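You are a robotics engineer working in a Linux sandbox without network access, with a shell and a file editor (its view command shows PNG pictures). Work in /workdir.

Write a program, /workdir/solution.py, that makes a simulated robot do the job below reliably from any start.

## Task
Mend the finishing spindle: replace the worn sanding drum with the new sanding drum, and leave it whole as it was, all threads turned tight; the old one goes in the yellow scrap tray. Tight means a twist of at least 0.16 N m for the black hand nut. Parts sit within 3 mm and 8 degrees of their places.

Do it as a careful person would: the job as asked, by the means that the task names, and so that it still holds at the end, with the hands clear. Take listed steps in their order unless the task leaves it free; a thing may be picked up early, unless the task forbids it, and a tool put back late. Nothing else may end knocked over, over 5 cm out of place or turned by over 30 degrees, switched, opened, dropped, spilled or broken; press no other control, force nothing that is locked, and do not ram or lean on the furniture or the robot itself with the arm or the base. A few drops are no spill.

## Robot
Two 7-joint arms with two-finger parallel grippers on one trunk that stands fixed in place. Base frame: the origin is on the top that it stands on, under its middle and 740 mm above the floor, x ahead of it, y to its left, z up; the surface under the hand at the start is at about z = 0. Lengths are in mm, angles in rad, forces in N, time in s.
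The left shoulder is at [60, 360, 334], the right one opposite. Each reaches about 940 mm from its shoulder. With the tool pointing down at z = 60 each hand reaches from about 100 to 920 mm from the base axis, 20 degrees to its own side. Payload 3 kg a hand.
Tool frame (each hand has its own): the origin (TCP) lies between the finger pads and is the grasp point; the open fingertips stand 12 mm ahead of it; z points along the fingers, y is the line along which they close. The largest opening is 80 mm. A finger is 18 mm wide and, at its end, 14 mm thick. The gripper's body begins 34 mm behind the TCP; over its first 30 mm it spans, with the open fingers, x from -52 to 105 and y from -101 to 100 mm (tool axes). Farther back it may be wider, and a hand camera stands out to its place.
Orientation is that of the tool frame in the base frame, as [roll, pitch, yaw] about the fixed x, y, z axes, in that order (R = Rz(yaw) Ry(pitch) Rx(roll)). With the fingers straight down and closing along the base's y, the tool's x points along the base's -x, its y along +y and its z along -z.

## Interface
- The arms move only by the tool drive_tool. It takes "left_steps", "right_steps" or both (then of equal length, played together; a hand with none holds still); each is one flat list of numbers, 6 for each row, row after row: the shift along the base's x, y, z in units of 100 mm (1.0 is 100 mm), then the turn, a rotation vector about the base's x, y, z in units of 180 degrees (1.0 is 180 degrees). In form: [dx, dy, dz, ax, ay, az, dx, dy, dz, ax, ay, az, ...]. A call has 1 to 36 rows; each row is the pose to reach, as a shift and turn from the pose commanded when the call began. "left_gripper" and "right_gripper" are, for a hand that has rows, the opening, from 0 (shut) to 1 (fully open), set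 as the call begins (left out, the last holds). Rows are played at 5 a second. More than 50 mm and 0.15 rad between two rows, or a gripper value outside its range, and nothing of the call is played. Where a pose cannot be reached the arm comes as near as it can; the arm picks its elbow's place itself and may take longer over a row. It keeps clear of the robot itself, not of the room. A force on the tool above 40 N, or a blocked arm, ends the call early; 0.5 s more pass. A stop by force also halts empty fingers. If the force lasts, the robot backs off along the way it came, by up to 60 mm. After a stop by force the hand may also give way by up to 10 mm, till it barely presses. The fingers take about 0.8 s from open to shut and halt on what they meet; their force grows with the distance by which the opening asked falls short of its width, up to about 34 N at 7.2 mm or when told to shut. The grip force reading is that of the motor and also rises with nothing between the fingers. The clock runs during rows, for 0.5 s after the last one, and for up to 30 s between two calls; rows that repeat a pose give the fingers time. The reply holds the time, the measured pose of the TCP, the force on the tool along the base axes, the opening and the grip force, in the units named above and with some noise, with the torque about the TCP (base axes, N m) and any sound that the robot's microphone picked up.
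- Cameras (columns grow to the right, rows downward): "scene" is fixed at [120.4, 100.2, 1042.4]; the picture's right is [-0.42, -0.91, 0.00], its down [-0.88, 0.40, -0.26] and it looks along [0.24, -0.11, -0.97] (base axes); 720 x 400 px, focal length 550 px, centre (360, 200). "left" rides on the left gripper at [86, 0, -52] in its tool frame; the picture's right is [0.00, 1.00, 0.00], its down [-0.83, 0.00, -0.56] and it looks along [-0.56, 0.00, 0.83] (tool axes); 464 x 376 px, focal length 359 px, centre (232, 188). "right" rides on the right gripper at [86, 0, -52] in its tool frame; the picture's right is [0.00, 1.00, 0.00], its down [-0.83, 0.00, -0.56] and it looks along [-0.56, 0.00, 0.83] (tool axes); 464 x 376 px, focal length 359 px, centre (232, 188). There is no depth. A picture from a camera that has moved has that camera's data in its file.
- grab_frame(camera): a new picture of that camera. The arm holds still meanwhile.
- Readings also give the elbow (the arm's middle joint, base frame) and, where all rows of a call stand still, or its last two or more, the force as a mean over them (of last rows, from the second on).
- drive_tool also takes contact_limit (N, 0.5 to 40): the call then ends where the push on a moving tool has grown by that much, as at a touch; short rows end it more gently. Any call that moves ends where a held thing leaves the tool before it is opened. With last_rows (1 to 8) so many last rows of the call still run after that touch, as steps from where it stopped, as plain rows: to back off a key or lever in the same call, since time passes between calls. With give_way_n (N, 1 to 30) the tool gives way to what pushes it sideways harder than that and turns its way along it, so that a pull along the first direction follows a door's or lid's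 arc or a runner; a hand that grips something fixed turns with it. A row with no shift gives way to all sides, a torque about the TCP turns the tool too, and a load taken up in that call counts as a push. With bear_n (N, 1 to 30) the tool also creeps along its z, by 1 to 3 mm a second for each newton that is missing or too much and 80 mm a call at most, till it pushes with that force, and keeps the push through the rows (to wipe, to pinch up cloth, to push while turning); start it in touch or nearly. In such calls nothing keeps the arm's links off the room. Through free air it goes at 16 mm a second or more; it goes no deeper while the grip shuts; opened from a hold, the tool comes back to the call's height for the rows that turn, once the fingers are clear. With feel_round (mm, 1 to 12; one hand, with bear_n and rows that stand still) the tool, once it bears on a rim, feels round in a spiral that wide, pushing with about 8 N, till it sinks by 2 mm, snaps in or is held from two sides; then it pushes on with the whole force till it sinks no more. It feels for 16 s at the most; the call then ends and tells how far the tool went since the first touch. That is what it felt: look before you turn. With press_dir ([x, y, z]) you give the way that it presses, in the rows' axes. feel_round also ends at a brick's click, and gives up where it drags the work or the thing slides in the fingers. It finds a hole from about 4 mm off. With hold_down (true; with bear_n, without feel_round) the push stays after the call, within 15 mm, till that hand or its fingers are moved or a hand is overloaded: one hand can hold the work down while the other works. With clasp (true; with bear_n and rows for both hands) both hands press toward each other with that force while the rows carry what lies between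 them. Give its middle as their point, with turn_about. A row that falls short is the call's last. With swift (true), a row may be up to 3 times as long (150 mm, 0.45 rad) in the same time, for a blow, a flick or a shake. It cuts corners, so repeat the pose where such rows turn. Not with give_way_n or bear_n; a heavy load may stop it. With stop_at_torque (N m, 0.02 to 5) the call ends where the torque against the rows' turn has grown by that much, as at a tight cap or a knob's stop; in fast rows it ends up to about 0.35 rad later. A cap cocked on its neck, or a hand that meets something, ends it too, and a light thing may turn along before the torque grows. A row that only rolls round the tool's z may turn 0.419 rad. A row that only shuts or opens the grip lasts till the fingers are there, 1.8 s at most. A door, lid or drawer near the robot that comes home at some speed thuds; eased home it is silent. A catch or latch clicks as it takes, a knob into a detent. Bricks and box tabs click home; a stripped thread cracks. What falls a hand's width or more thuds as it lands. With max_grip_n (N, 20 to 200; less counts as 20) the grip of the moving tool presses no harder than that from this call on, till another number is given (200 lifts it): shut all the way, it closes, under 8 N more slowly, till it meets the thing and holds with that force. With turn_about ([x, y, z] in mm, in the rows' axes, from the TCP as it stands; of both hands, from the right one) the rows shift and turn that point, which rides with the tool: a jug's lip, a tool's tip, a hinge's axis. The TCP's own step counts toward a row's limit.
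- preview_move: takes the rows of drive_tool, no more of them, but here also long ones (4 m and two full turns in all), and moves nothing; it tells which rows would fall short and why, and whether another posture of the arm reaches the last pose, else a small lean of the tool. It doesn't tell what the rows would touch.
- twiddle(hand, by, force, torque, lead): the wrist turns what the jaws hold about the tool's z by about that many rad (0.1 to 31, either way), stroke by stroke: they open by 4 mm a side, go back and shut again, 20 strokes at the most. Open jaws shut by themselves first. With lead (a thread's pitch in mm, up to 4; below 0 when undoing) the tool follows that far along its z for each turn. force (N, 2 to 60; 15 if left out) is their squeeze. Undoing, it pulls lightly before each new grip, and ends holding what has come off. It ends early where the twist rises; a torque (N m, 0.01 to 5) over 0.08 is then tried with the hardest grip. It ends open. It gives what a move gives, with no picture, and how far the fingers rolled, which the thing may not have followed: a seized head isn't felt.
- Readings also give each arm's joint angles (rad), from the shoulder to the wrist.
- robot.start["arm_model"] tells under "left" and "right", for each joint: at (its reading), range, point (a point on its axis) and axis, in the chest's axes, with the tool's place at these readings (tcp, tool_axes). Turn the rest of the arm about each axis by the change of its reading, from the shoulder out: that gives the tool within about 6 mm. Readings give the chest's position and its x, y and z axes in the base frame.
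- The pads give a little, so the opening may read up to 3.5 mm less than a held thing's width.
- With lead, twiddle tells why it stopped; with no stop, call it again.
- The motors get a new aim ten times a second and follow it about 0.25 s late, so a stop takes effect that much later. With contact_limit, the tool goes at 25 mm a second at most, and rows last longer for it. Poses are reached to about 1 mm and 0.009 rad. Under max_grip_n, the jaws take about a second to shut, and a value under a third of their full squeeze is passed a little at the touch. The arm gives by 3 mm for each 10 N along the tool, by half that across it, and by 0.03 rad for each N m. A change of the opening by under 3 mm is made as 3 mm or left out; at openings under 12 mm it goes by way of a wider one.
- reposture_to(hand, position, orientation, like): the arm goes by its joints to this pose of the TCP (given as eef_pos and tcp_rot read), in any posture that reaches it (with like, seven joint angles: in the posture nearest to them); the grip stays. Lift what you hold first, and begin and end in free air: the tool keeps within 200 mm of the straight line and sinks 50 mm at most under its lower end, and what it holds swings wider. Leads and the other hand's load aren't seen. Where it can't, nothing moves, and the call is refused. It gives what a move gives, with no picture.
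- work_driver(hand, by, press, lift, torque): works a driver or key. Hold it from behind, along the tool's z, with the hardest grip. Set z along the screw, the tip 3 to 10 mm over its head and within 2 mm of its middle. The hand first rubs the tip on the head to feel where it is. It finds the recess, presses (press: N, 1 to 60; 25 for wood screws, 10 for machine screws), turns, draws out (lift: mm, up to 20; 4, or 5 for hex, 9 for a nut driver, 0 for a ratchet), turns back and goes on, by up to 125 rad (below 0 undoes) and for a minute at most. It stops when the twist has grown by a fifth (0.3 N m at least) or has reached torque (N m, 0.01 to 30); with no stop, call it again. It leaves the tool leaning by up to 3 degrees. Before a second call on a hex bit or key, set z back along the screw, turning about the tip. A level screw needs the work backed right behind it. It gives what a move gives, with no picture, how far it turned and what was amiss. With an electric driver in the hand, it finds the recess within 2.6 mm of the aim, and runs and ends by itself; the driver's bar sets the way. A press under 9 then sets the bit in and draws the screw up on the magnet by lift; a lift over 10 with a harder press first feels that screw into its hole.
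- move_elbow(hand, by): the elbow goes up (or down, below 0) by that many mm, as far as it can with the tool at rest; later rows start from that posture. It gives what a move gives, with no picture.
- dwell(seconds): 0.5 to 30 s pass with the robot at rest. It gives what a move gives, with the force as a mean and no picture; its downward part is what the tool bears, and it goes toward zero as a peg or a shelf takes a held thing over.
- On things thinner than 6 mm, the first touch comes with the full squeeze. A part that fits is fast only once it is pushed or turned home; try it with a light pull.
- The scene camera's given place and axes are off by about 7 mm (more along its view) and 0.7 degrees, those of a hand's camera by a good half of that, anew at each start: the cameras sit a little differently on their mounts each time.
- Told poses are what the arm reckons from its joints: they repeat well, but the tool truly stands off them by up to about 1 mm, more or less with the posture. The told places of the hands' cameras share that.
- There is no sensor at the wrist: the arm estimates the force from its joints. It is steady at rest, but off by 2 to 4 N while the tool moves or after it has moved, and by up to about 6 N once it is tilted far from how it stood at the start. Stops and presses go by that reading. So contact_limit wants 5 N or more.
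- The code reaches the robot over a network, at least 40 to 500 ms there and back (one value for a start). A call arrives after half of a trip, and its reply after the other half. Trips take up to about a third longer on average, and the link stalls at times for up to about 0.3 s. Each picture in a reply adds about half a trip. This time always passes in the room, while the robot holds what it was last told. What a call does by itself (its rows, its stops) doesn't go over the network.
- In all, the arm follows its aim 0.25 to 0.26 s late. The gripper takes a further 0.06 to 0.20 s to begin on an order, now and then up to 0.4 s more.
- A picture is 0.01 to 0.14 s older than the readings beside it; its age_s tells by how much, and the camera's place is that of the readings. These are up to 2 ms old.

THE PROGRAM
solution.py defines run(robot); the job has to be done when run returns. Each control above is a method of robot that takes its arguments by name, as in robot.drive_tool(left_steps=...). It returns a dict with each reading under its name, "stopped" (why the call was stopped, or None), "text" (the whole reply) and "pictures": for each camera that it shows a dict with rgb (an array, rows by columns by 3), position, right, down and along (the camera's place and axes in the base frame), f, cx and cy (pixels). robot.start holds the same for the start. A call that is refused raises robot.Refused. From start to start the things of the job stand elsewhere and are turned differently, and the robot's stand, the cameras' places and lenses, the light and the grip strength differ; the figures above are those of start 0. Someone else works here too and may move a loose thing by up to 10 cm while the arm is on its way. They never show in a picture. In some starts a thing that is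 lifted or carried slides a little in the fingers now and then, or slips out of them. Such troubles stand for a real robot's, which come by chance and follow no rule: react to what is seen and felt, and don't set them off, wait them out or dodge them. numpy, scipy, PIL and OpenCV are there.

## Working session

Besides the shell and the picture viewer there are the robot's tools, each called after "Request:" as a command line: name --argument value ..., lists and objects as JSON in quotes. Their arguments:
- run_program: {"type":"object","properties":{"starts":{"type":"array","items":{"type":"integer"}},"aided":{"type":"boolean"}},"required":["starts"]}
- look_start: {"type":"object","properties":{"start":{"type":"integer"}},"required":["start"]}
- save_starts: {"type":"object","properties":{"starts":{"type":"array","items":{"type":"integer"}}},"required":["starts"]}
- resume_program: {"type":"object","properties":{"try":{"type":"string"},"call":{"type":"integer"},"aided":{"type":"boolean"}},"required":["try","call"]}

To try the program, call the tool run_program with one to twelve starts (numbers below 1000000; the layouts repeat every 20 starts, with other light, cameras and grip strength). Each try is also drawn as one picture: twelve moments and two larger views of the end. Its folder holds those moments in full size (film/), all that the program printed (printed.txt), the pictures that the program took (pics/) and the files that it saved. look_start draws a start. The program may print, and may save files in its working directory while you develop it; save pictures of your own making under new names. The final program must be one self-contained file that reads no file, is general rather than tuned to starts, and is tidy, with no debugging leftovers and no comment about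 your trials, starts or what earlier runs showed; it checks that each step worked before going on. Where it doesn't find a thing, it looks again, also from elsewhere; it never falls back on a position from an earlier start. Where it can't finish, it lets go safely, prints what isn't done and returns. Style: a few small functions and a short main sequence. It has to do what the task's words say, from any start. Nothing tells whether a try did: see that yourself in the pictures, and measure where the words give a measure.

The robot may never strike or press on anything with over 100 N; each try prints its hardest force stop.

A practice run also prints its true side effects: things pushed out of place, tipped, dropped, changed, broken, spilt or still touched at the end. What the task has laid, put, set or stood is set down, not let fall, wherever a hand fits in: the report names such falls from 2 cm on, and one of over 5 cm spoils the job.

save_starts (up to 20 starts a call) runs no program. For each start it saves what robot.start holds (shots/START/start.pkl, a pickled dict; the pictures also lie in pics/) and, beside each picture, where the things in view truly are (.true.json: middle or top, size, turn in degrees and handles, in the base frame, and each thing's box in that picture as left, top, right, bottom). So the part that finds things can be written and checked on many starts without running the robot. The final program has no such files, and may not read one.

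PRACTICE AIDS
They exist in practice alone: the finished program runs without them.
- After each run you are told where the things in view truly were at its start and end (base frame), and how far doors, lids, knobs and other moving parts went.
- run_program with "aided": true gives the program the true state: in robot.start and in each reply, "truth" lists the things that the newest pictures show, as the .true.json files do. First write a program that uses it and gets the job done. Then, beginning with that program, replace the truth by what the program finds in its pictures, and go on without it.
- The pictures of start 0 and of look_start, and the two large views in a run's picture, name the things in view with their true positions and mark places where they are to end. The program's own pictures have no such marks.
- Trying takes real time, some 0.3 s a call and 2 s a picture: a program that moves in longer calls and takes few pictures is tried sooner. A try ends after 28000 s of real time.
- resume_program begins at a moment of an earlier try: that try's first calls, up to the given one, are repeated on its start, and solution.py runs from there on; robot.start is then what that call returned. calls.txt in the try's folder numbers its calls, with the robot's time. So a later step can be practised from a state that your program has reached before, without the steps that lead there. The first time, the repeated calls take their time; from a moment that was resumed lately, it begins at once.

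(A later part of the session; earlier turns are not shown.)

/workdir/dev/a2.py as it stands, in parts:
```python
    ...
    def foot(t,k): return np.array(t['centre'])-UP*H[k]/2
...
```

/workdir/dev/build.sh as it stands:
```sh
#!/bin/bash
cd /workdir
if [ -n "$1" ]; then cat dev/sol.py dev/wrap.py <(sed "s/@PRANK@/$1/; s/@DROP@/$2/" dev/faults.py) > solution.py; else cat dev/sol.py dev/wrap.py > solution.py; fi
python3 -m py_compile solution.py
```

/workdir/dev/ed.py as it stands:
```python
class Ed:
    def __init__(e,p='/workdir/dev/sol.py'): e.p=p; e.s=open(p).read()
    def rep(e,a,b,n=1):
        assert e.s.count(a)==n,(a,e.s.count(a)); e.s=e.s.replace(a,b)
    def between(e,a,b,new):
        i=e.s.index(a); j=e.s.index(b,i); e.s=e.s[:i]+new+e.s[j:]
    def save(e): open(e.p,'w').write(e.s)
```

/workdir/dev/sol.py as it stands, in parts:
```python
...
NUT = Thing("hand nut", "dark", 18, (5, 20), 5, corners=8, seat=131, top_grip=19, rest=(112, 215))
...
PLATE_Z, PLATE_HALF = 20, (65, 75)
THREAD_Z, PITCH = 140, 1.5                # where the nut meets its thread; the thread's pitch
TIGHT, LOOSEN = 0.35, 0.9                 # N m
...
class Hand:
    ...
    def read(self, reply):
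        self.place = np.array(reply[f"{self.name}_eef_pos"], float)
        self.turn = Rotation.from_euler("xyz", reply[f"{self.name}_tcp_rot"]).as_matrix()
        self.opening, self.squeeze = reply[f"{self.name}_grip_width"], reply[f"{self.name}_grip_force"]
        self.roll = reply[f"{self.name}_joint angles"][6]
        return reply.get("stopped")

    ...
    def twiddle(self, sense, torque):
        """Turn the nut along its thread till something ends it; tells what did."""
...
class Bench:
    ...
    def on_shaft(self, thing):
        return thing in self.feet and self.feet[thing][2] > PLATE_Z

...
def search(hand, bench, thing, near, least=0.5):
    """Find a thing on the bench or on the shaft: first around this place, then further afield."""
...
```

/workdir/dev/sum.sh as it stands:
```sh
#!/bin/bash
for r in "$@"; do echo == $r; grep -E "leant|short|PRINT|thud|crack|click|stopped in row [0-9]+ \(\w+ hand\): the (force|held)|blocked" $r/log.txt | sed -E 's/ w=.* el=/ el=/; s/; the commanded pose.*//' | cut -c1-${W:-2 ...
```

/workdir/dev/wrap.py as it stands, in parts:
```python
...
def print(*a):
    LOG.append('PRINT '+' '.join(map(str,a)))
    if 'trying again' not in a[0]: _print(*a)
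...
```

Request:
run_program --starts '[0,15,12]' --aided true

```text
start 0: the program crashed; ended at 549 s after 207 calls; force stops 0; side effects: none; picture: runs/042_start0/film.png
truly, at the start (base frame, mm): new sanding drum middle [296.0, -122.0, 29.0], turned -14.0 degrees; polishing brush wheel middle [370.0, 60.0, 104.0], turned -90.0 degrees; steel flange middle [370.0, 60.0, 126.0], turned -90.0 degrees; black hand nut middle [370.0, 60.0, 141.0], turned -90.0 degrees; scrap tray top [425.0, -115.0, 16.0], turned -90.0 degrees; spindle leaflet middle [630.0, 60.0, 133.0], turned -90.0 degrees; orange buffing cloth middle [486.0, -369.0, 15.0], its own corners [[435.0, -349.0, 1.0], [372.0, -402.0, 12.0], [586.0, -337.0, 1.0], [544.0, -268.0, 1.0]], 30% lying open; yellow scrap tray middle [425.0, -115.0, 25.0], turned -90.0 degrees; blue work t-shirt middle [482.0, 543.0, 44.0], its own corners (two of the hem, then the upper outer ends) [[388.0, 535.0, 4.0], [492.0, 562.0, 2.0], [401.0, 414.0, 12.0], [413.0, 602.0, 1.0]], the middle of its top edge [592.0, 511.0, 4.0], 12% lying open
truly, at the end (base frame, mm): new sanding drum middle [296.0, -122.0, 29.0], turned -14.0 degrees; polishing brush wheel middle [362.0, 63.0, 104.0], turned -71.0 degrees; steel flange middle [473.0, 198.0, 16.0], turned -67.0 degrees; black hand nut middle [489.0, 277.0, 22.0], turned -58.0 degrees; scrap tray top [425.0, -115.0, 16.0], turned -90.0 degrees; blue work t-shirt middle [482.0, 543.0, 44.0], its own corners (two of the hem, then the upper outer ends) [[388.0, 535.0, 4.0], [492.0, 562.0, 2.0], [401.0, 414.0, 12.0], [413.0, 602.0, 1.0]], the middle of its top edge [592.0, 511.0, 4.0], 12% lying open; orange buffing cloth middle [486.0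, -369.0, 15.0], its own corners [[435.0, -349.0, 1.0], [372.0, -402.0, 12.0], [586.0, -337.0, 1.0], [544.0, -268.0, 1.0]], 30% lying open
[drop hand nut at [370.  60. 179.]]
[drop hand nut at [367.  70. 184.]]
[drop hand nut at [367.  63. 178.]]
[drop flange at [362.  64. 172.]]
[drop flange at [363.  64. 172.]]
[drop flange at [362.  64. 176.]]
The new drum is fitted, the nut is tight and the worn drum is in the scrap tray.
Traceback (most recent call last):
  File "solution.py", line 787, in run
    _run2(robot); raise RuntimeError('experiment')
                  ^^^^^^^^^^^^^^^^^^^^^^^^^^^^^^^^
RuntimeError: experiment

start 15: the program crashed; ended at 708 s after 239 calls; force stops 0; side effects: none; picture: runs/042_start15/film.png
truly, at the start (base frame, mm): new sanding drum middle [183.0, -25.0, 29.0], turned 53.0 degrees; polishing brush wheel middle [320.0, 160.0, 104.0], turned -90.0 degrees; steel flange middle [320.0, 160.0, 126.0], turned -90.0 degrees; black hand nut middle [320.0, 160.0, 141.0], turned -90.0 degrees; worn sanding drum middle [320.0, 160.0, 55.0], turned -90.0 degrees; scrap tray top [375.0, -15.0, 16.0], turned -90.0 degrees; spindle leaflet middle [584.0, 169.0, 133.0], turned -92.0 degrees; yellow scrap tray middle [375.0, -15.0, 25.0], turned -90.0 degrees; blue work t-shirt middle [432.0, 643.0, 44.0], its own corners (two of the hem, then the upper outer ends) [[338.0, 635.0, 4.0], [443.0, 661.0, 2.0], [351.0, 514.0, 12.0], [363.0, 702.0, 1.0]], the middle of its top edge [542.0, 611.0, 4.0], 12% lying open; orange buffing cloth middle [436.0, -269.0, 15.0], its own corners [[385.0, -249.0, 1.0], [322.0, -302.0, 12.0], [536.0, -237.0, 1.0], [494.0, -168.0, 1.0]], 30% lying open; spindle stand middle [320.0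, 160.0, 77.0], turned -90.0 degrees
truly, at the end (base frame, mm): new sanding drum middle [183.0, -25.0, 29.0], turned 53.0 degrees; steel flange middle [399.0, 297.0, 16.0], turned -67.0 degrees; black hand nut middle [399.0, 376.0, 22.0], turned 157.0 degrees; blue work t-shirt middle [432.0, 643.0, 44.0], its own corners (two of the hem, then the upper outer ends) [[338.0, 635.0, 4.0], [443.0, 661.0, 2.0], [351.0, 514.0, 12.0], [363.0, 702.0, 1.0]], the middle of its top edge [542.0, 611.0, 4.0], 12% lying open; orange buffing cloth middle [436.0, -269.0, 15.0], its own corners [[385.0, -249.0, 1.0], [322.0, -302.0, 12.0], [536.0, -237.0, 1.0], [494.0, -168.0, 1.0]], 30% lying open
[drop hand nut at [320. 159. 184.]]
[drop hand nut at [296. 156. 185.]]
[drop hand nut at [286. 170. 178.]]
[drop flange at [287. 161. 156.]]
[drop flange at [288. 162. 171.]]
[drop flange at [288. 162. 156.]]
The new drum is fitted, the nut is tight and the worn drum is in the scrap tray.
Traceback (most recent call last):
  File "solution.py", line 787, in run
    _run2(robot); raise RuntimeError('experiment')
                  ^^^^^^^^^^^^^^^^^^^^^^^^^^^^^^^^
RuntimeError: experiment

start 12: the program crashed; ended at 525 s after 227 calls; force stops 0; side effects: none; picture: runs/042_start12/film.png
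truly, at the start (base frame, mm): new sanding drum middle [155.0, -170.0, 29.0], turned 162.0 degrees; polishing brush wheel middle [270.0, 10.0, 104.0], turned -90.0 degrees; steel flange middle [270.0, 10.0, 126.0], turned -90.0 degrees; black hand nut middle [270.0, 10.0, 141.0], turned -90.0 degrees; scrap tray top [325.0, -165.0, 16.0], turned -90.0 degrees; spindle leaflet middle [532.0, 66.0, 133.0], turned -88.0 degrees; yellow scrap tray middle [325.0, -165.0, 25.0], turned -90.0 degrees; spindle stand middle [270.0, 10.0, 77.0], turned -90.0 degrees; orange buffing cloth middle [386.0, -419.0, 15.0], its own corners [[335.0, -399.0, 1.0], [272.0, -452.0, 12.0], [486.0, -387.0, 1.0], [444.0, -318.0, 1.0]], 30% lying open; spindle board middle [270.0, 10.0, 6.0], turned -90.0 degrees
truly, at the end (base frame, mm): new sanding drum middle [155.0, -170.0, 29.0], turned 162.0 degrees; polishing brush wheel middle [270.0, 10.0, 104.0], turned -90.0 degrees; steel flange middle [382.0, 144.0, 16.0], turned -81.0 degrees; black hand nut middle [382.0, 225.0, 22.0], turned 92.0 degrees; scrap tray top [325.0, -165.0, 16.0], turned -90.0 degrees; blue work t-shirt middle [382.0, 493.0, 44.0], its own corners (two of the hem, then the upper outer ends) [[288.0, 485.0, 4.0], [392.0, 512.0, 2.0], [301.0, 364.0, 12.0], [313.0, 552.0, 1.0]], the middle of its top edge [492.0, 461.0, 4.0], 12% lying open; orange buffing cloth middle [386.0, -419.0, 15.0], its own corners [[335.0, -399.0, 1.0], [272.0, -452.0, 12.0], [486.0, -387.0, 1.0], [444.0, -318.0, 1.0]], 30% lying open
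[drop hand nut at [270.  10. 187.]]
[drop hand nut at [270.  10. 200.]]
[drop hand nut at [270.  10. 199.]]
[drop flange at [270.  10. 162.]]
[drop flange at [270.  10. 200.]]
[drop flange at [268.  10. 186.]]
The new drum is fitted, the nut is tight and the worn drum is in the scrap tray.
Traceback (most recent call last):
  File "solution.py", line 787, in run
    _run2(robot); raise RuntimeError('experiment')
                  ^^^^^^^^^^^^^^^^^^^^^^^^^^^^^^^^
RuntimeError: experiment
```

```bash
cd /workdir; for s in 0 15 12; do echo == $s; sed -n '/drop hand nut/,/drop flange/p' runs/042_start$s/log.txt | grep -E "twidd|SEE|PRINT \[|stopped|lim" | sed -E 's/ q=.* el=\[[^]]*\]//; s/; the commanded pose.*//; s/ gf=[0-9.]*//' | cut -c1-210 | head -26; done
```

```text
== 0
PRINT [drop hand nut at [370.  60. 179.]]
  SEE #8 search hand nut like 0.86 at [368.6  60.5 140. ] err [-1.4  0.5] true ([370.0, 60.0, 150.0], 0)
  SEE #10 near hand nut like 0.99 at [371.5  60.  140. ] err [ 1.5 -0. ] true ([370.0, 60.0, 150.0], 0)
57 t=255.0 left drive p=[370.8, 59.9, 159.0] w=56.6 F=[2.1, 0.6, 1.0] lim 
58 t=256.0 left drive p=[371.6, 60.0, 159.0] w=56.6 F=[1.5, 0.5, 0.6] lim 
60 t=293.9 left twidd p=[367.9, 70.3, 165.7] w=34.7 F=[0.9, 0.9, -0.3]  ['fingers rolled: -5.061', 'strokes: 4', 'stopped: it has come off its thread and is still held']
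PRINT [drop hand nut at [367.  70. 184.]]
  SEE #11 search hand nut like 0.83 at [366.   62.6 140. ] err [-0.   0.6] true ([366.0, 62.0, 150.0], 0)
  SEE #13 near hand nut like 0.99 at [367.5  61.7 140. ] err [ 1.5 -0.3] true ([366.0, 62.0, 150.0], 0)
78 t=318.8 left drive p=[367.9, 61.7, 159.6] w=56.1 F=[0.9, 1.0, 0.7] lim 
79 t=319.8 left drive p=[367.5, 60.9, 158.3] w=56.1 F=[1.0, 0.8, 0.1] lim 
81 t=356.2 left twidd p=[367.0, 62.9, 165.8] w=35.4 F=[0.7, -0.3, -0.5]  ['fingers rolled: -7.156', 'strokes: 3', 'stopped: it has come off its thread and is still held']
PRINT [drop hand nut at [367.  63. 178.]]
  SEE #14 search hand nut like 0.84 at [365.3  63.2 140. ] err [-0.7  1.2] true ([366.0, 62.0, 150.0], 0)
  SEE #16 near hand nut like 0.99 at [368.   62.4 140. ] err [2.  0.4] true ([366.0, 62.0, 150.0], 0)
99 t=379.8 left drive p=[368.3, 62.4, 159.0] w=56.1 F=[1.4, 0.5, 0.6] lim 
101 t=408.9 left twidd p=[355.2, 56.7, 165.8] w=35.6 F=[1.0, 0.6, -0.2]  ['fingers rolled: -4.014', 'strokes: 3', 'stopped: it has come off its thread and is still held']
106 t=418.1 left drive p=[479.9, 277.2, 39.1] w=35.6 F=[1.5, 1.2, 0.3] lim 
107 t=420.4 left drive p=[479.8, 277.2, 31.6] w=35.6 F=[1.5, 0.9, -0.1] lim 
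  SEE #17 near hand nut like 0.98 at [490.6 277.5  12. ] err [1.6 0.5] true ([489.0, 277.0, 22.0], 0)
  SEE #19 near flange like 1.00 at [362.3  63.4 122. ] err [1.3 0.4] true ([361.0, 63.0, 126.0], 0)
124 t=440.5 left drive p=[362.0, 63.2, 134.8] w=60.5 F=[0.3, -0.1, 0.6] lim 
125 t=441.5 left drive p=[362.0, 64.0, 135.7] w=60.5 F=[0.3, -0.5, 0.4] lim 
PRINT [drop flange at [362.  64. 172.]]
== 15
PRINT [drop hand nut at [320. 159. 184.]]
  SEE #8 search hand nut like 0.87 at [320.9 161.1 140. ] err [0.9 1.1] true ([320.0, 160.0, 150.0], 0)
  SEE #10 near hand nut like 0.99 at [320.2 160.1 140. ] err [0.2 0.1] true ([320.0, 160.0, 150.0], 0)
60 t=285.1 left drive p=[320.3, 159.8, 158.4] w=55.6 F=[-1.7, 0.0, 1.8] lim 
61 t=286.4 left drive p=[320.3, 159.8, 159.6] w=55.6 F=[-1.4, -0.4, 0.1] lim 
63 t=321.1 left twidd p=[324.9, 159.5, 157.1] w=0.0 F=[-1.1, 0.4, 0.8]  ['fingers rolled: -3.857', 'strokes: 3', 'stopped: the grip shut on nothing']
  SEE #12 near hand nut like 0.35 at [297.3 156.9 140. ] err [ 1.3 -0.1] true ([296.0, 157.0, 149.0], 0)
  SEE #13 search spindle stand like 1.00 at [297.8 158.6  12. ] err [1.8 1.6] true ([296.0, 157.0, 77.0], 0)
  SEE #15 near hand nut like 0.99 at [296.5 156.9 140. ] err [ 0.5 -0.1] true ([296.0, 157.0, 149.0], 0)
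86 t=359.9 left drive p=[296.1, 157.1, 159.0] w=55.6 F=[-0.9, -0.8, 0.4] lim 
88 t=381.0 left twidd p=[295.7, 156.7, 164.9] w=37.1 F=[-1.9, -1.0, 0.3]  ['fingers rolled: -4.887', 'strokes: 3', 'stopped: it has come off its thread and is still held']
PRINT [drop hand nut at [296. 156. 185.]]
  SEE #16 search hand nut like 0.88 at [297.1 158.2 140. ] err [1.1 1.2] true ([296.0, 157.0, 150.0], 0)
  SEE #18 near hand nut like 0.99 at [296.7 157.1 140. ] err [0.7 0.1] true ([296.0, 157.0, 150.0], 0)
107 t=416.0 left drive p=[296.6, 157.1, 158.7] w=56.3 F=[-1.3, -0.8, 0.9] lim 
109 t=455.9 left twidd p=[285.6, 169.4, 166.9] w=35.3 F=[-1.9, -0.8, 0.3]  ['fingers rolled: -5.934', 'strokes: 5', 'stopped: it has come off its thread and is still held']
PRINT [drop hand nut at [286. 170. 178.]]
  SEE #19 search hand nut like 0.67 at [288.  161.9 140. ] err [1.  0.9] true ([287.0, 161.0, 150.0], 0)
  SEE #20 search hand nut like 0.76 at [288.6 162.7 140. ] err [1.6 1.7] true ([287.0, 161.0, 150.0], 0)
  SEE #22 near hand nut like 1.00 at [287.5 160.8 140. ] err [ 0.5 -0.2] true ([287.0, 161.0, 150.0], 0)
131 t=496.3 left drive p=[287.1, 161.1, 158.4] w=56.3 F=[-0.6, -0.6, 0.8] lim 
132 t=497.7 left drive p=[287.6, 160.3, 158.5] w=56.3 F=[-1.6, -1.7, 1.1] lim 
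134 t=521.8 left twidd p=[287.4, 161.2, 166.4] w=34.6 F=[-1.6, -0.2, -0.1]  ['fingers rolled: -4.887', 'strokes: 3', 'stopped: it has come off its thread and is still held']
139 t=533.8 left drive p=[399.2, 375.9, 39.2] w=34.6 F=[-0.8, 0.0, 0.3] lim 
140 t=536.1 left drive p=[399.6, 376.0, 33.0] w=34.6 F=[-1.2, -0.6, 0.1] lim 
141 t=537.6 left drive p=[399.6, 376.1, 33.1] w=34.6 F=[-1.0, -0.6, 0.8] lim 
== 12
PRINT [drop hand nut at [270.  10. 187.]]
  SEE #8 search hand nut like 0.87 at [269.8  10.9 140. ] err [-0.2  0.9] true ([270.0, 10.0, 150.0], 0)
  SEE #10 near hand nut like 1.00 at [269.7  10.1 140. ] err [-0.3  0.1] true ([270.0, 10.0, 150.0], 0)
60 t=255.8 left drive p=[270.0, 10.3, 159.3] w=56.1 F=[-0.6, 0.3, -0.1] lim 
62 t=275.0 left twidd p=[270.2, 10.0, 164.6] w=37.4 F=[-0.8, 0.4, -2.9]  ['fingers rolled: -3.84', 'strokes: 2', 'stopped: it has come off its thread and is still held']
PRINT [drop hand nut at [270.  10. 200.]]
  SEE #11 search hand nut like 0.87 at [269.   11.1 140. ] err [-1.   1.1] true ([270.0, 10.0, 150.0], 0)
  SEE #13 near hand nut like 1.00 at [269.9  10.1 140. ] err [-0.1  0.1] true ([270.0, 10.0, 150.0], 0)
81 t=299.8 left drive p=[269.2, 10.1, 158.5] w=55.7 F=[-0.1, 0.7, -0.8] lim 
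82 t=300.8 left drive p=[270.3, 9.9, 159.7] w=55.7 F=[-0.6, 0.8, -1.0] lim 
84 t=320.1 left twidd p=[270.4, 10.4, 164.8] w=37.4 F=[-0.4, 1.1, -2.7]  ['fingers rolled: -3.84', 'strokes: 2', 'stopped: it has come off its thread and is still held']
PRINT [drop hand nut at [270.  10. 199.]]
  SEE #14 search hand nut like 0.87 at [269.1  10.8 140. ] err [-0.9  0.8] true ([270.0, 10.0, 150.0], 0)
  SEE #16 near hand nut like 1.00 at [270.1  10.1 140. ] err [0.1 0.1] true ([270.0, 10.0, 150.0], 0)
101 t=343.1 left drive p=[270.5, 10.1, 158.2] w=55.7 F=[-1.7, 0.8, -1.6] lim 
102 t=344.1 left drive p=[270.5, 9.9, 159.5] w=55.7 F=[-1.3, 0.5, -1.2] lim 
104 t=363.3 left twidd p=[270.7, 10.5, 165.3] w=37.4 F=[-2.5, 1.2, -2.0]  ['fingers rolled: -3.84', 'strokes: 2', 'stopped: it has come off its thread and is still held']
109 t=372.3 left drive p=[382.1, 225.0, 38.7] w=37.2 F=[-0.1, 1.3, -0.8] lim 
110 t=374.2 left drive p=[382.3, 225.0, 31.4] w=37.2 F=[-1.1, 2.1, -1.4] lim 
  SEE #17 near hand nut like 1.00 at [382.4 224.9  12. ] err [ 0.4 -0.1] true ([382.0, 225.0, 22.0], 0)
  SEE #19 near flange like 1.00 at [269.9  10.2 122. ] err [-0.1  0.2] true ([270.0, 10.0, 126.0], 0)
126 t=392.8 left drive p=[269.8, 10.1, 135.5] w=60.3 F=[-1.6, -0.1, -1.8] lim 
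PRINT [drop flange at [270.  10. 162.]]
```

```bash
cd /workdir; python3 - <<'E'
import glob,re
import numpy as np
for f in sorted(glob.glob('runs/0[234]*/log.txt')):
    if '042' in f: continue
    L=open(f).read().split('\n'); out=[]
    for i,l in enumerate(L):
        if ' twidd ' in l:
            g=lambda s: np.array(eval(re.search(r'p=(\[.*?\])',s).group(1)))
            try: d=g(l)-g(L[i-1])
            except Exception: continue
            out.append(f"{np.hypot(*d[:2]):.1f}{'*' if 'come off' in l else '!' if 'twist' in l else '?' if 'stopped' in l else ''}")
    if out: print(f[5:-8],' '.join(out))
E
```

```text
023_start0 0.2 0.2 0.1* 0.5 0.4 0.4!
023_start15 0.5 0.6 0.7*
024_start15 0.3 0.1 1.2*
028_start14 0.5 0.6 0.3* 1.1 0.1 0.7!
028_start15 0.1 0.4 1.2* 1.2 0.4 0.6!
028_start17 0.6 0.3 0.2* 0.2 0.4 0.8!
028_start8 0.2 0.4 0.8* 0.5 1.6 0.9!
029_start10 0.5 0.3 0.3* 1.4 0.3 0.3!
029_start12 0.7 0.2 0.9* 0.6 0.3 0.6!
029_start2 0.5 0.6 1.3* 1.4 0.3 0.1!
029_start4 0.2 0.1 0.4*
029_start5 0.6 0.7 0.1* 1.4 0.1 0.3!
029_start7 1.1 0.2 0.3* 2.0 0.4 0.4!
030_start0 1.7 0.1 0.4*
030_start15 0.3 0.1 0.6*
030_start4 1.7 1.4 0.4*
031_start0 1.9 0.1 0.5*
031_start15 0.8 0.6 0.4*
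031_start4 0.3 0.4 0.7*
032_start0 1.8 0.1 0.1* 12.8 0.5 0.1!
032_start15 0.9 0.1 0.2*
032_start4 0.5 0.7 0.4*
033_start15 0.8 0.6 0.4*
033_start4 0.6 0.7 0.7*
036_start14 0.4 0.2 0.3* 0.9 0.4 0.4!
036_start15 0.1 0.3 0.2* 0.4 0.5 0.1!
036_start4 1.0 0.3 0.4* 2.0 0.8 0.4!
036_start6 0.2 0.1 0.5* 1.5 0.5 0.5!
037_start0 0.4 0.1 0.9* 0.6 0.2 0.6!
037_start12 0.2 0.4 0.7*
037_start17 0.8 0.5 0.6* 0.9 0.2 0.1!
037_start8 0.3 0.1 0.1*
041_start101 0.2 0.3 0.4* 1.1 0.1 0.5!
041_start102 1.0 0.3 0.5* 2.4 0.2 0.7!
041_start103 0.4 0.4 0.3* 0.7 0.5 0.2!
041_start105 0.3 0.4 0.1* 0.7 0.1 0.1!
041_start107 0.7 0.8 0.9* 1.0 0.3 0.8!
041_start109 0.5 0.6 0.5* 0.3 0.1 0.2!
041_start110 0.5 0.2 0.2* 2.4 0.7 0.4!
041_start113 0.8 0.7 0.5* 0.3 0.1 0.4!
```

```bash
cd /workdir; grep -n -B12 -A8 "rolled: 20" runs/032_start0/log.txt | sed -E 's/; the commanded pose.*//' | cut -c1-250; echo; grep -n -B7 -A1 "rolled: 20" runs/041_start110/log.txt | sed -E 's/; the commanded pose.*//' | cut -c1-250
```

```text
647-613 t=1085.5 left drive p=[483.1, 274.7, 200.0] w=56.4 gf=0.0 F=[-0.7, 0.1, 0.3] q=[-1.9  0.3  2.1  2.6 -0.3  0.7  0.5] el=[115 422 650]  
648-614 t=1087.1 left drive p=[484.0, 274.1, 89.3] w=56.4 gf=0.1 F=[0.1, 0.6, 0.9] q=[-2.  -0.3  2.3  2.6  0.6  0.4 -0.2] el=[175 250 619]  
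649-615 t=1088.1 left drive p=[482.9, 274.4, 89.2] w=56.4 gf=0.1 F=[0.2, 0.4, 0.7] q=[-2.  -0.3  2.3  2.6  0.6  0.4 -0.2] el=[174 250 620]  
650-  SEE #90 near hand nut like 1.00 at [483.1 274.   12. ] err [2.1 0. ] true ([481.0, 274.0, 22.0], 0)
651-617 t=1089.4 left drive p=[483.6, 273.8, 88.6] w=56.4 gf=0.0 F=[0.3, 0.6, 0.4] q=[-2.  -0.3  2.3  2.6  0.6  0.4 -0.2] el=[175 249 619]  
652-618 t=1090.3 left drive p=[482.5, 273.9, 88.5] w=56.4 gf=0.0 F=[0.4, 0.7, 0.6] q=[-2.  -0.3  2.3  2.6  0.6  0.4 -0.2] el=[174 250 619]  
653-619 t=1093.5 left drive p=[483.3, 273.9, 31.3] w=56.4 gf=0.1 F=[0.6, 0.7, -0.2] q=[-2.2 -0.5  2.6  2.5  0.9  0.3 -0.4] el=[217 219 583] lim 
654-620 t=1094.8 left drive p=[483.2, 274.0, 31.2] w=37.2 gf=27.0 F=[0.5, 0.5, -0.1] q=[-2.2 -0.5  2.6  2.5  0.9  0.3 -0.4] el=[217 219 583]  
655-621 t=1098.6 left drive p=[483.3, 274.1, 200.3] w=37.2 gf=27.2 F=[0.5, 0.4, -1.3] q=[-1.8  0.3  2.   2.6 -0.4  0.7  0.5] el=[118 435 647]  
656-622 t=1100.8 left drive p=[371.2, 59.4, 199.7] w=37.2 gf=26.7 F=[0.4, -0.1, -0.3] q=[-1.6  0.2  2.3  2.6 -0.2  0.7  0.9] el=[121 362 655]  
657-623 t=1103.4 left drive p=[371.6, 58.9, 167.2] w=37.2 gf=27.7 F=[0.5, -0.2, -0.8] q=[-1.5  0.1  2.3  2.6 -0.1  0.6  0.8] el=[122 325 653] lim 
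658-624 t=1105.5 left drive p=[372.0, 59.9, 159.0] w=37.2 gf=26.4 F=[0.4, -0.2, 0.0] q=[-1.5  0.   2.2  2.6 -0.1  0.5  0.8] el=[121 314 652] lim 
659:625 t=1172.6 left twidd p=[366.5, 71.5, 152.6] w=56.8 gf=0.0 F=[0.7, -0.1, -0.5] q=[-0.9  0.8  1.6  2.6 -1.1  1.  -2.8] el=[273 494 543]  ['fingers rolled: 20.001', 'strokes: 7']
660-626 t=1235.9 left twidd p=[366.2, 71.9, 148.5] w=56.6 gf=0.2 F=[1.1, 0.6, -0.8] q=[-0.9  0.9  1.6  2.6 -1.2  1.  -3.3] el=[280 503 528]  ['fingers rolled: 16.232', 'strokes: 6']
661-627 t=1261.8 left twidd p=[366.2, 71.8, 148.1] w=55.9 gf=0.0 F=[0.9, -0.8, -0.7] q=[-0.9  0.7  1.6  2.6 -1.1  0.9 -2.1] el=[256 473 570]  ['fingers rolled: 1.606', 'strokes: 3', 'stopped: the twist at the wrist rose to the torque asked for']
662-628 t=1262.6 left drive p=[366.2, 71.8, 148.1] w=55.9 gf=0.0 F=[0.9, -0.8, -0.7] q=[-0.9  0.7  1.6  2.6 -1.1  0.9 -2.1] el=[256 473 570]  
663-629 t=1263.8 left drive p=[365.6, 72.2, 200.0] w=55.9 gf=0.0 F=[0.7, 0.3, 0.2] q=[-1.   0.8  1.8  2.6 -1.   1.  -2.2] el=[236 496 573]  
664-630 t=1269.8 left drive p=[371.9, 59.3, 208.2] w=55.9 gf=0.0 F=[0.4, 0.2, 0.6] q=[-1.5  0.2  2.2  2.6 -0.3  0.7  1. ] el=[128 378 653]  
665-  SEE #91 near hand nut like 0.98 at [367.5  72.2 131. ] err [1.5 0.2] true ([366.0, 72.0, 141.0], 0)
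666-632 t=1272.0 left drive p=[403.6, -115.3, 199.7] w=55.9 gf=0.1 F=[0.9, 0.2, 0.0] q=[-1.4 -0.4  2.3  2.1  0.4  0.8  0.7] el=[ 93 178 603]  
667-633 t=1273.0 left drive p=[404.3, -114.8, 191.8] w=55.9 gf=0.1 F=[0.5, 0.2, 0.2] q=[-1.4 -0.4  2.3  2.1  0.4  0.8  0.7] el=[ 93 174 600]  
```

```bash
cd /workdir; python3 - <<'E'
import sys; sys.path.insert(0,'dev')
from ed import Ed
e=Ed()
e.rep('''    if part is NUT and bench.on_shaft(NUT) and "come off" not in hand.twiddle(-1, LOOSEN):
''','''    threaded = part is NUT and PLATE_Z < foot[2] < THREAD_Z
    if threaded and "come off" not in hand.twiddle(-1, LOOSEN):
''')
e.rep("np.clip(z, NUT.seat, THREAD_Z)))","np.clip(z, NUT.seat, THREAD_Z - PITCH)))")
e.save()
E
dev/build.sh 0.8 0
```

```text
(no output)
```

Request:
run_program --starts '[208,212,215,206]' --aided true

```text
start 208: the program ran to its end; ended at 1261 s after 624 calls; force stops 0; side effects: none; picture: runs/043_start208/film.png
truly, at the start (base frame, mm): new sanding drum middle [301.0, 10.0, 29.0], turned 50.0 degrees; polishing brush wheel middle [370.0, 160.0, 104.0], turned -90.0 degrees; steel flange middle [370.0, 160.0, 126.0], turned -90.0 degrees; black hand nut middle [370.0, 160.0, 141.0], turned -90.0 degrees; worn sanding drum middle [370.0, 160.0, 55.0], turned -90.0 degrees; scrap tray top [425.0, -15.0, 16.0], turned -90.0 degrees; spindle leaflet middle [628.0, 220.0, 133.0], turned -91.0 degrees; yellow scrap tray middle [425.0, -15.0, 25.0], turned -90.0 degrees; spindle stand middle [370.0, 160.0, 77.0], turned -90.0 degrees; spindle board middle [370.0, 160.0, 6.0], turned -90.0 degrees; blue work t-shirt middle [482.0, 643.0, 44.0], its own corners (two of the hem, then the upper outer ends) [[388.0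, 635.0, 4.0], [493.0, 661.0, 2.0], [401.0, 514.0, 12.0], [413.0, 702.0, 1.0]], the middle of its top edge [592.0, 611.0, 4.0], 12% lying open; orange buffing cloth middle [486.0, -269.0, 15.0], its own corners [[435.0, -249.0, 1.0], [372.0, -302.0, 12.0], [586.0, -237.0, 1.0], [544.0, -168.0, 1.0]], 30% lying open
truly, at the end (base frame, mm): new sanding drum middle [370.0, 160.0, 55.0], turned 108.0 degrees; polishing brush wheel middle [370.0, 160.0, 104.0], turned -89.0 degrees; steel flange middle [370.0, 160.0, 126.0], turned -90.0 degrees; black hand nut middle [370.0, 160.0, 141.0], turned -114.0 degrees; worn sanding drum middle [426.0, -17.0, 33.0], turned -138.0 degrees; scrap tray top [425.0, -15.0, 16.0], turned -90.0 degrees; orange buffing cloth middle [486.0, -269.0, 15.0], its own corners [[435.0, -249.0, 1.0], [372.0, -302.0, 12.0], [586.0, -237.0, 1.0], [544.0, -168.0, 1.0]], 30% lying open
The new drum is fitted, the nut is tight and the worn drum is in the scrap tray.

start 212: the program ran to its end; ended at 1403 s after 634 calls; force stops 0; side effects: none; picture: runs/043_start212/film.png
truly, at the start (base frame, mm): new sanding drum middle [155.0, -170.0, 29.0], turned 162.0 degrees; polishing brush wheel middle [270.0, 10.0, 104.0], turned -90.0 degrees; steel flange middle [270.0, 10.0, 126.0], turned -90.0 degrees; black hand nut middle [270.0, 10.0, 141.0], turned -90.0 degrees; worn sanding drum middle [270.0, 10.0, 55.0], turned -90.0 degrees; scrap tray top [325.0, -165.0, 16.0], turned -90.0 degrees; spindle leaflet middle [532.0, 66.0, 133.0], turned -88.0 degrees; orange buffing cloth middle [386.0, -419.0, 15.0], its own corners [[335.0, -399.0, 1.0], [272.0, -452.0, 12.0], [486.0, -387.0, 1.0], [444.0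, -318.0, 1.0]], 30% lying open; spindle stand middle [270.0, 10.0, 77.0], turned -90.0 degrees; spindle board middle [270.0, 10.0, 6.0], turned -90.0 degrees; yellow scrap tray middle [325.0, -165.0, 25.0], turned -90.0 degrees; blue work t-shirt middle [382.0, 493.0, 44.0], its own corners (two of the hem, then the upper outer ends) [[288.0, 485.0, 4.0], [393.0, 512.0, 2.0], [301.0, 364.0, 12.0], [313.0, 552.0, 1.0]], the middle of its top edge [492.0, 461.0, 4.0], 12% lying open
truly, at the end (base frame, mm): new sanding drum middle [270.0, 10.0, 55.0], turned 161.0 degrees; polishing brush wheel middle [270.0, 10.0, 104.0], turned -90.0 degrees; steel flange middle [270.0, 10.0, 126.0], turned -90.0 degrees; black hand nut middle [270.0, 10.0, 141.0], turned -91.0 degrees; worn sanding drum middle [324.0, -166.0, 33.0], turned -78.0 degrees; scrap tray top [325.0, -165.0, 16.0], turned -90.0 degrees; blue work t-shirt middle [382.0, 493.0, 44.0], its own corners (two of the hem, then the upper outer ends) [[288.0, 485.0, 4.0], [393.0, 512.0, 2.0], [301.0, 364.0, 12.0], [313.0, 552.0, 1.0]], the middle of its top edge [492.0, 461.0, 4.0], 12% lying open; orange buffing cloth middle [386.0, -419.0, 15.0], its own corners [[335.0, -399.0, 1.0], [272.0, -452.0, 12.0], [486.0, -387.0, 1.0], [444.0, -318.0, 1.0]], 30% lying open
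The new drum is fitted, the nut is tight and the worn drum is in the scrap tray.

start 215: the program ran to its end; ended at 537 s after 238 calls; force stops 17, the hardest at 120 N; side effects: none; picture: runs/043_start215/film.png
truly, at the start (base frame, mm): new sanding drum middle [183.0, -25.0, 29.0], turned 53.0 degrees; polishing brush wheel middle [320.0, 160.0, 104.0], turned -90.0 degrees; steel flange middle [320.0, 160.0, 126.0], turned -90.0 degrees; black hand nut middle [320.0, 160.0, 141.0], turned -90.0 degrees; scrap tray top [375.0, -15.0, 16.0], turned -90.0 degrees; spindle leaflet middle [584.0, 169.0, 133.0], turned -92.0 degrees; yellow scrap tray middle [375.0, -15.0, 25.0], turned -90.0 degrees; blue work t-shirt middle [432.0, 643.0, 44.0], its own corners (two of the hem, then the upper outer ends) [[338.0, 635.0, 4.0], [443.0, 661.0, 2.0], [351.0, 514.0, 12.0], [363.0, 702.0, 1.0]], the middle of its top edge [542.0, 611.0, 4.0], 12% lying open; orange buffing cloth middle [436.0, -269.0, 15.0], its own corners [[385.0, -249.0, 1.0], [322.0, -302.0, 12.0], [536.0, -237.0, 1.0], [494.0, -168.0, 1.0]], 30% lying open
truly, at the end (base frame, mm): new sanding drum middle [183.0, -25.0, 29.0], turned 53.0 degrees; brass spacer middle [287.0, 264.0, 19.0], turned 121.0 degrees; polishing brush wheel middle [202.0, 160.0, 30.0], turned -95.0 degrees; steel flange middle [433.0, 294.0, 16.0], turned -90.0 degrees; black hand nut middle [432.0, 375.0, 22.0], turned -94.0 degrees; worn sanding drum middle [320.0, 159.0, 55.0], turned -90.0 degrees; scrap tray top [375.0, -15.0, 16.0], turned -90.0 degrees; blue work t-shirt middle [432.0, 643.0, 44.0], its own corners (two of the hem, then the upper outer ends) [[338.0, 635.0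, 4.0], [443.0, 661.0, 2.0], [351.0, 514.0, 12.0], [363.0, 702.0, 1.0]], the middle of its top edge [542.0, 611.0, 4.0], 12% lying open; orange buffing cloth middle [436.0, -269.0, 15.0], its own corners [[385.0, -249.0, 1.0], [322.0, -302.0, 12.0], [536.0, -237.0, 1.0], [494.0, -168.0, 1.0]], 30% lying open
Stopped: the spacer did not get to the rest. Not done: spacer to the rest, worn drum to the tray, new drum to the spindle, spacer to the spindle, brush wheel to the spindle, flange to the spindle, hand nut to the spindle

start 206: the program ran to its end; ended at 1215 s after 580 calls; force stops 0; side effects: none; picture: runs/043_start206/film.png
truly, at the start (base frame, mm): polishing brush wheel middle [370.0, -40.0, 104.0], turned -90.0 degrees; steel flange middle [370.0, -40.0, 126.0], turned -90.0 degrees; black hand nut middle [370.0, -40.0, 141.0], turned -90.0 degrees; worn sanding drum middle [370.0, -40.0, 55.0], turned -90.0 degrees; scrap tray top [425.0, -215.0, 16.0], turned -90.0 degrees; spindle leaflet middle [628.0, -48.0, 133.0], turned -89.0 degrees; orange buffing cloth middle [486.0, -469.0, 15.0], its own corners [[435.0, -449.0, 1.0], [372.0, -502.0, 12.0], [586.0, -437.0, 1.0], [544.0, -368.0, 1.0]], 30% lying open; yellow scrap tray middle [425.0, -215.0, 25.0], turned -90.0 degrees; spindle stand middle [370.0, -40.0, 77.0], turned -90.0 degrees; spindle board middle [370.0, -40.0, 6.0], turned -90.0 degrees
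truly, at the end (base frame, mm): new sanding drum middle [370.0, -40.0, 55.0], turned -124.0 degrees; polishing brush wheel middle [370.0, -40.0, 104.0], turned -90.0 degrees; steel flange middle [370.0, -40.0, 126.0], turned -90.0 degrees; black hand nut middle [370.0, -40.0, 141.0], turned -94.0 degrees; worn sanding drum middle [426.0, -217.0, 33.0], turned -89.0 degrees; scrap tray top [425.0, -215.0, 16.0], turned -90.0 degrees; blue work t-shirt middle [482.0, 443.0, 44.0], its own corners (two of the hem, then the upper outer ends) [[388.0, 435.0, 4.0], [492.0, 462.0, 2.0], [401.0, 314.0, 12.0], [413.0, 502.0, 1.0]], the middle of its top edge [592.0, 411.0, 4.0], 12% lying open; orange buffing cloth middle [486.0, -469.0, 15.0], its own corners [[435.0, -449.0, 1.0], [372.0, -502.0, 12.0], [586.0, -437.0, 1.0], [544.0, -368.0, 1.0]], 30% lying open
The new drum is fitted, the nut is tight and the worn drum is in the scrap tray.
```

```bash
cd /workdir; L=runs/043_start215/log.txt; n=$(grep -n "prank spacer" $L | cut -d: -f1); sed -n "$((n-1)),$((n+62))p" $L | sed -E 's/; the commanded pose.*//; s/ gf=[0-9.]*//; s/stopped in row/row/' | cut -c1-330
```

```text
  SEE #20 near spacer like 1.00 at [366.2 265.8  12. ] err [0.2 0.8] true ([366.0, 265.0, 19.0], 0)
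PRINT [prank spacer [366. 266.  12.] -> [285. 269.  12.] dip 58]
139 t=382.7 left drive p=[373.3, 313.2, 64.7] w=47.7 F=[-2.7, -1.0, 1.8] q=[ 0.1  0.3 -0.3  2.7  1.1  1.1  0.2] el=[223 369 617]  
140 t=384.6 left drive p=[373.2, 313.9, 199.6] w=47.7 F=[-3.7, -1.4, 3.3] q=[ 0.1 -0.2 -0.3  2.8  0.8  1.2  0.6] el=[ 70 385 659]  
141 t=386.0 left drive p=[372.2, 296.1, 200.1] w=47.7 F=[-4.0, -2.1, 0.6] q=[ 0.1 -0.4 -0.1  2.9  0.7  0.9  0.9] el=[ 15 373 657]  
142 t=388.0 left drive p=[371.4, 295.8, 77.6] w=47.7 F=[-3.4, 0.2, 3.0] q=[ 0.2  0.1 -0.1  2.8  1.1  0.6  0.4] el=[161 352 644]  
143 t=389.0 left drive p=[371.3, 295.8, 78.8] w=47.7 F=[-4.1, 0.0, 2.8] q=[ 0.2  0.1 -0.1  2.8  1.1  0.6  0.5] el=[160 352 645]  
  SEE #21 near spacer like 1.00 at [366.5 266.   12. ] err [0.5 1. ] true ([366.0, 265.0, 19.0], 0)
145 t=390.2 left drive p=[372.8, 296.6, 78.6] w=47.7 F=[-3.9, -0.2, 2.7] q=[ 0.2  0.1 -0.1  2.8  1.1  0.6  0.4] el=[161 352 645]  
146 t=391.2 left drive p=[371.0, 296.2, 78.6] w=47.7 F=[-3.7, -0.7, 2.2] q=[ 0.2  0.1 -0.1  2.8  1.1  0.6  0.5] el=[160 352 645]  
147 t=394.3 left drive p=[366.5, 265.8, 28.8] w=47.7 F=[-2.5, 0.0, 2.1] q=[ 0.2  0.3 -0.   2.7  1.4  0.6  0.3] el=[218 328 618] lim 
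148 t=395.9 left drive p=[366.6, 265.9, 28.7] w=26.6 F=[-2.1, -0.1, 2.1] q=[ 0.2  0.3 -0.   2.7  1.4  0.6  0.3] el=[218 328 618]  
149 t=399.8 left drive p=[366.0, 266.3, 200.9] w=26.6 F=[-2.3, -0.7, 1.2] q=[ 0.2 -0.4 -0.1  2.9  0.7  0.9  0.9] el=[  8 376 656]  
150 t=405.0 left drive p=[284.9, 268.4, 199.2] w=26.6 F=[2.3, -1.7, 0.6] q=[ 0.5 -0.5  0.2  2.9 -0.3  1.1 -0.6] el=[-18 383 650]  
151 t=407.0 left drive p=[284.2, 269.1, 69.4] w=26.6 F=[1.3, 0.2, 0.3] q=[ 0.3  0.   0.2  2.9 -0.6  0.7 -0.2] el=[134 315 649]  
152 t=409.3 left drive p=[284.8, 269.3, 43.4] w=26.6 F=[2.7, -0.6, 1.0] q=[ 0.3  0.1  0.2  2.9 -0.8  0.6 -0.1] el=[171 306 636] lim ['stops so far: 1, the hardest at 52 N', 'row 9 (left hand): the force on the tool passed its limit at 52 N (the readings are from after the stop)
153 t=410.5 left drive p=[285.5, 269.6, 40.5] w=26.6 F=[0.8, -0.4, 0.6] q=[ 0.3  0.1  0.2  2.9 -0.8  0.6 -0.1] el=[174 306 635] lim ['stops so far: 2, the hardest at 52 N', 'row 3 (left hand): the force on the tool passed its limit at 40 N (the readings are from after the stop)
154 t=411.5 left drive p=[285.3, 269.4, 38.0] w=26.6 F=[1.9, 0.3, -0.1] q=[ 0.3  0.2  0.2  2.9 -0.8  0.6 -0.1] el=[177 305 634] lim ['stops so far: 3, the hardest at 71 N', 'row 2 (left hand): the force on the tool passed its limit at 71 N (the readings are from after the stop)
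155 t=414.0 left drive p=[284.8, 269.4, 36.0] w=26.6 F=[1.3, 1.2, 0.6] q=[ 0.3  0.2  0.2  2.9 -0.8  0.6 -0.1] el=[180 305 633] lim ['stops so far: 4, the hardest at 71 N', 'row 3 (left hand): the force on the tool passed its limit at 55 N (the readings are from after the stop)
156 t=415.1 left drive p=[284.4, 269.3, 34.4] w=26.6 F=[2.2, -0.2, -1.2] q=[ 0.3  0.2  0.2  2.9 -0.8  0.6 -0.1] el=[181 305 632] lim ['stops so far: 5, the hardest at 96 N', 'row 3 (left hand): the force on the tool passed its limit at 96 N (the readings are from after the stop)
157 t=416.3 left drive p=[284.4, 268.2, 33.5] w=26.6 F=[1.3, 13.1, 4.8] q=[ 0.3  0.2  0.2  2.9 -0.8  0.6 -0.1] el=[182 305 632] lim ['stops so far: 6, the hardest at 96 N', 'row 1 (left hand): the force on the tool passed its limit at 87 N (the readings are from after the stop)
158 t=416.9 left drive p=[284.9, 268.1, 34.9] w=26.6 F=[2.9, -0.7, -0.8] q=[ 0.3  0.2  0.2  2.9 -0.8  0.6 -0.1] el=[179 306 633] lim ['stops so far: 7, the hardest at 96 N', 'row 1 (left hand): the force on the tool passed its limit at 71 N (the readings are from after the stop)
159 t=419.5 left drive p=[284.5, 266.7, 33.3] w=39.8 F=[0.5, 0.8, 1.8] q=[ 0.3  0.2  0.2  2.9 -0.8  0.6 -0.1] el=[182 305 632]  ['stops so far: 8, the hardest at 96 N', 'row 1 (left hand): the force on the tool passed its limit at 85 N (the readings are from after the stop)
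160 t=421.3 left drive p=[283.6, 267.2, 199.5] w=26.6 F=[1.9, -0.5, 0.3] q=[ 0.5 -0.5  0.2  2.9 -0.3  1.1 -0.6] el=[-31 387 646]  ['stops so far: 8, the hardest at 96 N']
161 t=422.3 left drive p=[290.3, 238.3, 200.3] w=26.6 F=[2.8, -1.1, 1.0] q=[ 0.5 -0.4  0.3  2.9 -0.3  1.1 -0.5] el=[  0 366 655]  ['stops so far: 8, the hardest at 96 N']
162 t=424.0 left drive p=[290.0, 238.9, 113.5] w=26.6 F=[1.5, 0.2, 0.5] q=[ 0.4 -0.1  0.3  2.9 -0.4  0.9 -0.4] el=[ 87 324 657]  ['stops so far: 9, the hardest at 96 N', 'row 6 (left hand): the force on the tool passed its limit at 77 N (the readings are from after the stop)
PRINT spacer: the left hand met something; trying again
163 t=425.0 left drive p=[290.1, 239.0, 114.0] w=47.7 F=[1.1, 0.6, 0.0] q=[ 0.4 -0.1  0.3  2.9 -0.4  0.9 -0.4] el=[ 86 324 658]  ['stops so far: 9, the hardest at 96 N']
164 t=426.4 left drive p=[289.8, 238.9, 199.9] w=47.7 F=[1.2, -0.6, 0.8] q=[ 0.5 -0.4  0.3  2.9 -0.3  1.1 -0.5] el=[ -1 366 655]  ['stops so far: 9, the hardest at 96 N']
165 t=427.2 left drive p=[290.0, 238.8, 199.8] w=47.7 F=[1.2, -0.8, 0.8] q=[ 0.5 -0.4  0.3  2.9 -0.3  1.1 -0.5] el=[ -1 366 655]  ['stops so far: 9, the hardest at 96 N']
166 t=430.3 left drive p=[366.1, 265.7, 380.5] w=47.7 F=[-0.2, -2.0, 2.3] q=[ 0.1 -0.4  0.1  2.3  0.1  1.7  0.2] el=[  7 360 656]  ['stops so far: 9, the hardest at 96 N']
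167 t=431.3 left drive p=[365.1, 265.1, 379.7] w=47.7 F=[0.5, -1.4, 1.8] q=[ 0.1 -0.4  0.1  2.3  0.1  1.7  0.2] el=[  4 361 656]  ['stops so far: 9, the hardest at 96 N']
168 t=432.3 left repos p=[365.1, 265.2, 379.6] w=47.7 F=[0.4, -1.4, 2.0] q=[ 0.3 -0.4 -0.   2.3  0.1  1.7  0.2] el=[  8 378 656]  ['stops so far: 9, the hardest at 96 N']
  REV #22 hand nut 1.00
  REV #22 flange 0.98
  REV #22 brush wheel 1.00
  REV #22 spacer 1.00
170 t=435.5 left drive p=[289.6, 238.2, 200.1] w=47.7 F=[2.5, 1.1, 0.7] q=[ 0.6 -0.4  0.1  2.9 -0.3  1.2 -0.5] el=[ 10 378 656]  ['stops so far: 9, the hardest at 96 N']
171 t=437.2 left drive p=[289.8, 239.3, 113.3] w=47.7 F=[3.1, 0.0, -0.9] q=[ 0.5 -0.1  0.2  2.9 -0.5  0.9 -0.4] el=[ 91 327 658]  ['stops so far: 10, the hardest at 96 N', 'row 6 (left hand): the force on the tool passed its limit at 89 N (the readings are from after the stop)
PRINT spacer: the left hand met something; trying again
172 t=438.1 left drive p=[290.0, 239.3, 113.5] w=47.7 F=[3.0, -0.2, 0.2] q=[ 0.5 -0.1  0.2  2.9 -0.5  0.9 -0.4] el=[ 91 327 658]  ['stops so far: 10, the hardest at 96 N']
173 t=439.5 left drive p=[289.4, 239.0, 200.5] w=47.7 F=[2.1, -0.7, -0.3] q=[ 0.6 -0.4  0.2  2.9 -0.3  1.2 -0.5] el=[  9 377 656]  ['stops so far: 10, the hardest at 96 N']
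174 t=440.3 left drive p=[289.5, 238.9, 200.4] w=47.7 F=[2.0, -0.7, -0.3] q=[ 0.6 -0.4  0.2  2.8 -0.3  1.2 -0.5] el=[  9 377 656]  ['stops so far: 10, the hardest at 96 N']
175 t=443.3 left drive p=[365.3, 265.2, 380.2] w=47.7 F=[0.5, -1.2, 1.1] q=[ 0.2 -0.4 -0.   2.3  0.1  1.7  0.2] el=[  7 373 656]  ['stops so far: 10, the hardest at 96 N']
176 t=444.1 left repos p=[365.2, 265.2, 380.0] w=47.7 F=[0.2, -1.1, 1.1] q=[ 0.3 -0.4 -0.   2.3  0.1  1.7  0.2] el=[  8 378 656]  ['stops so far: 10, the hardest at 96 N']
  REV #23 hand nut 1.00
  REV #23 flange 0.98
  REV #23 brush wheel 1.00
  REV #23 spacer 1.00
178 t=447.4 left drive p=[289.9, 238.5, 199.9] w=47.7 F=[2.5, 0.3, 0.9] q=[ 0.6 -0.4  0.1  2.8 -0.3  1.2 -0.5] el=[ 12 377 657]  ['stops so far: 10, the hardest at 96 N']
179 t=449.1 left drive p=[289.8, 238.3, 113.9] w=47.7 F=[1.3, 0.2, 0.8] q=[ 0.5 -0.1  0.2  2.9 -0.4  0.9 -0.3] el=[ 90 328 658]  ['stops so far: 11, the hardest at 96 N', 'row 6 (left hand): the force on the tool passed its limit at 72 N (the readings are from after the stop)
PRINT spacer: the left hand met something; trying again
180 t=449.9 left drive p=[289.8, 238.4, 114.0] w=47.7 F=[0.8, 0.9, 1.5] q=[ 0.5 -0.1  0.2  2.9 -0.4  0.9 -0.3] el=[ 90 328 658]  ['stops so far: 11, the hardest at 96 N']
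181 t=451.3 left drive p=[289.5, 238.6, 199.7] w=47.7 F=[2.3, 0.2, 0.3] q=[ 0.6 -0.4  0.2  2.9 -0.3  1.2 -0.5] el=[  9 377 656]  ['stops so far: 11, the hardest at 96 N']
182 t=452.1 left drive p=[289.6, 238.6, 199.6] w=47.7 F=[2.1, 0.1, 0.2] q=[ 0.6 -0.4  0.2  2.9 -0.3  1.2 -0.5] el=[  9 377 656]  ['stops so far: 11, the hardest at 96 N']
183 t=455.1 left drive p=[365.6, 265.4, 380.4] w=47.7 F=[-1.1, -0.9, 2.5] q=[ 0.2 -0.4 -0.   2.3  0.1  1.7  0.2] el=[  8 374 656]  ['stops so far: 11, the hardest at 96 N']
184 t=456.0 left repos p=[365.5, 265.3, 380.1] w=47.7 F=[-1.0, -0.9, 2.6] q=[ 0.3 -0.4 -0.   2.3  0.1  1.7  0.2] el=[  9 378 656]  ['stops so far: 11, the hardest at 96 N']
  REV #24 hand nut 1.00
  REV #24 flange 0.98
  REV #24 brush wheel 1.00
  REV #24 spacer 1.00
186 t=459.2 left drive p=[289.4, 238.4, 200.2] w=47.7 F=[2.2, -1.6, -0.5] q=[ 0.6 -0.4  0.1  2.8 -0.3  1.2 -0.5] el=[ 10 378 656]  ['stops so far: 11, the hardest at 96 N']
187 t=461.0 left drive p=[290.6, 238.8, 114.0] w=47.7 F=[1.5, -0.6, 2.4] q=[ 0.5 -0.1  0.2  2.9 -0.4  0.9 -0.4] el=[ 92 327 657]  ['stops so far: 12, the hardest at 96 N', 'row 6 (left hand): the force on the tool passed its limit at 78 N (the readings are from after the stop)
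PRINT spacer: the left hand met something; trying again
```

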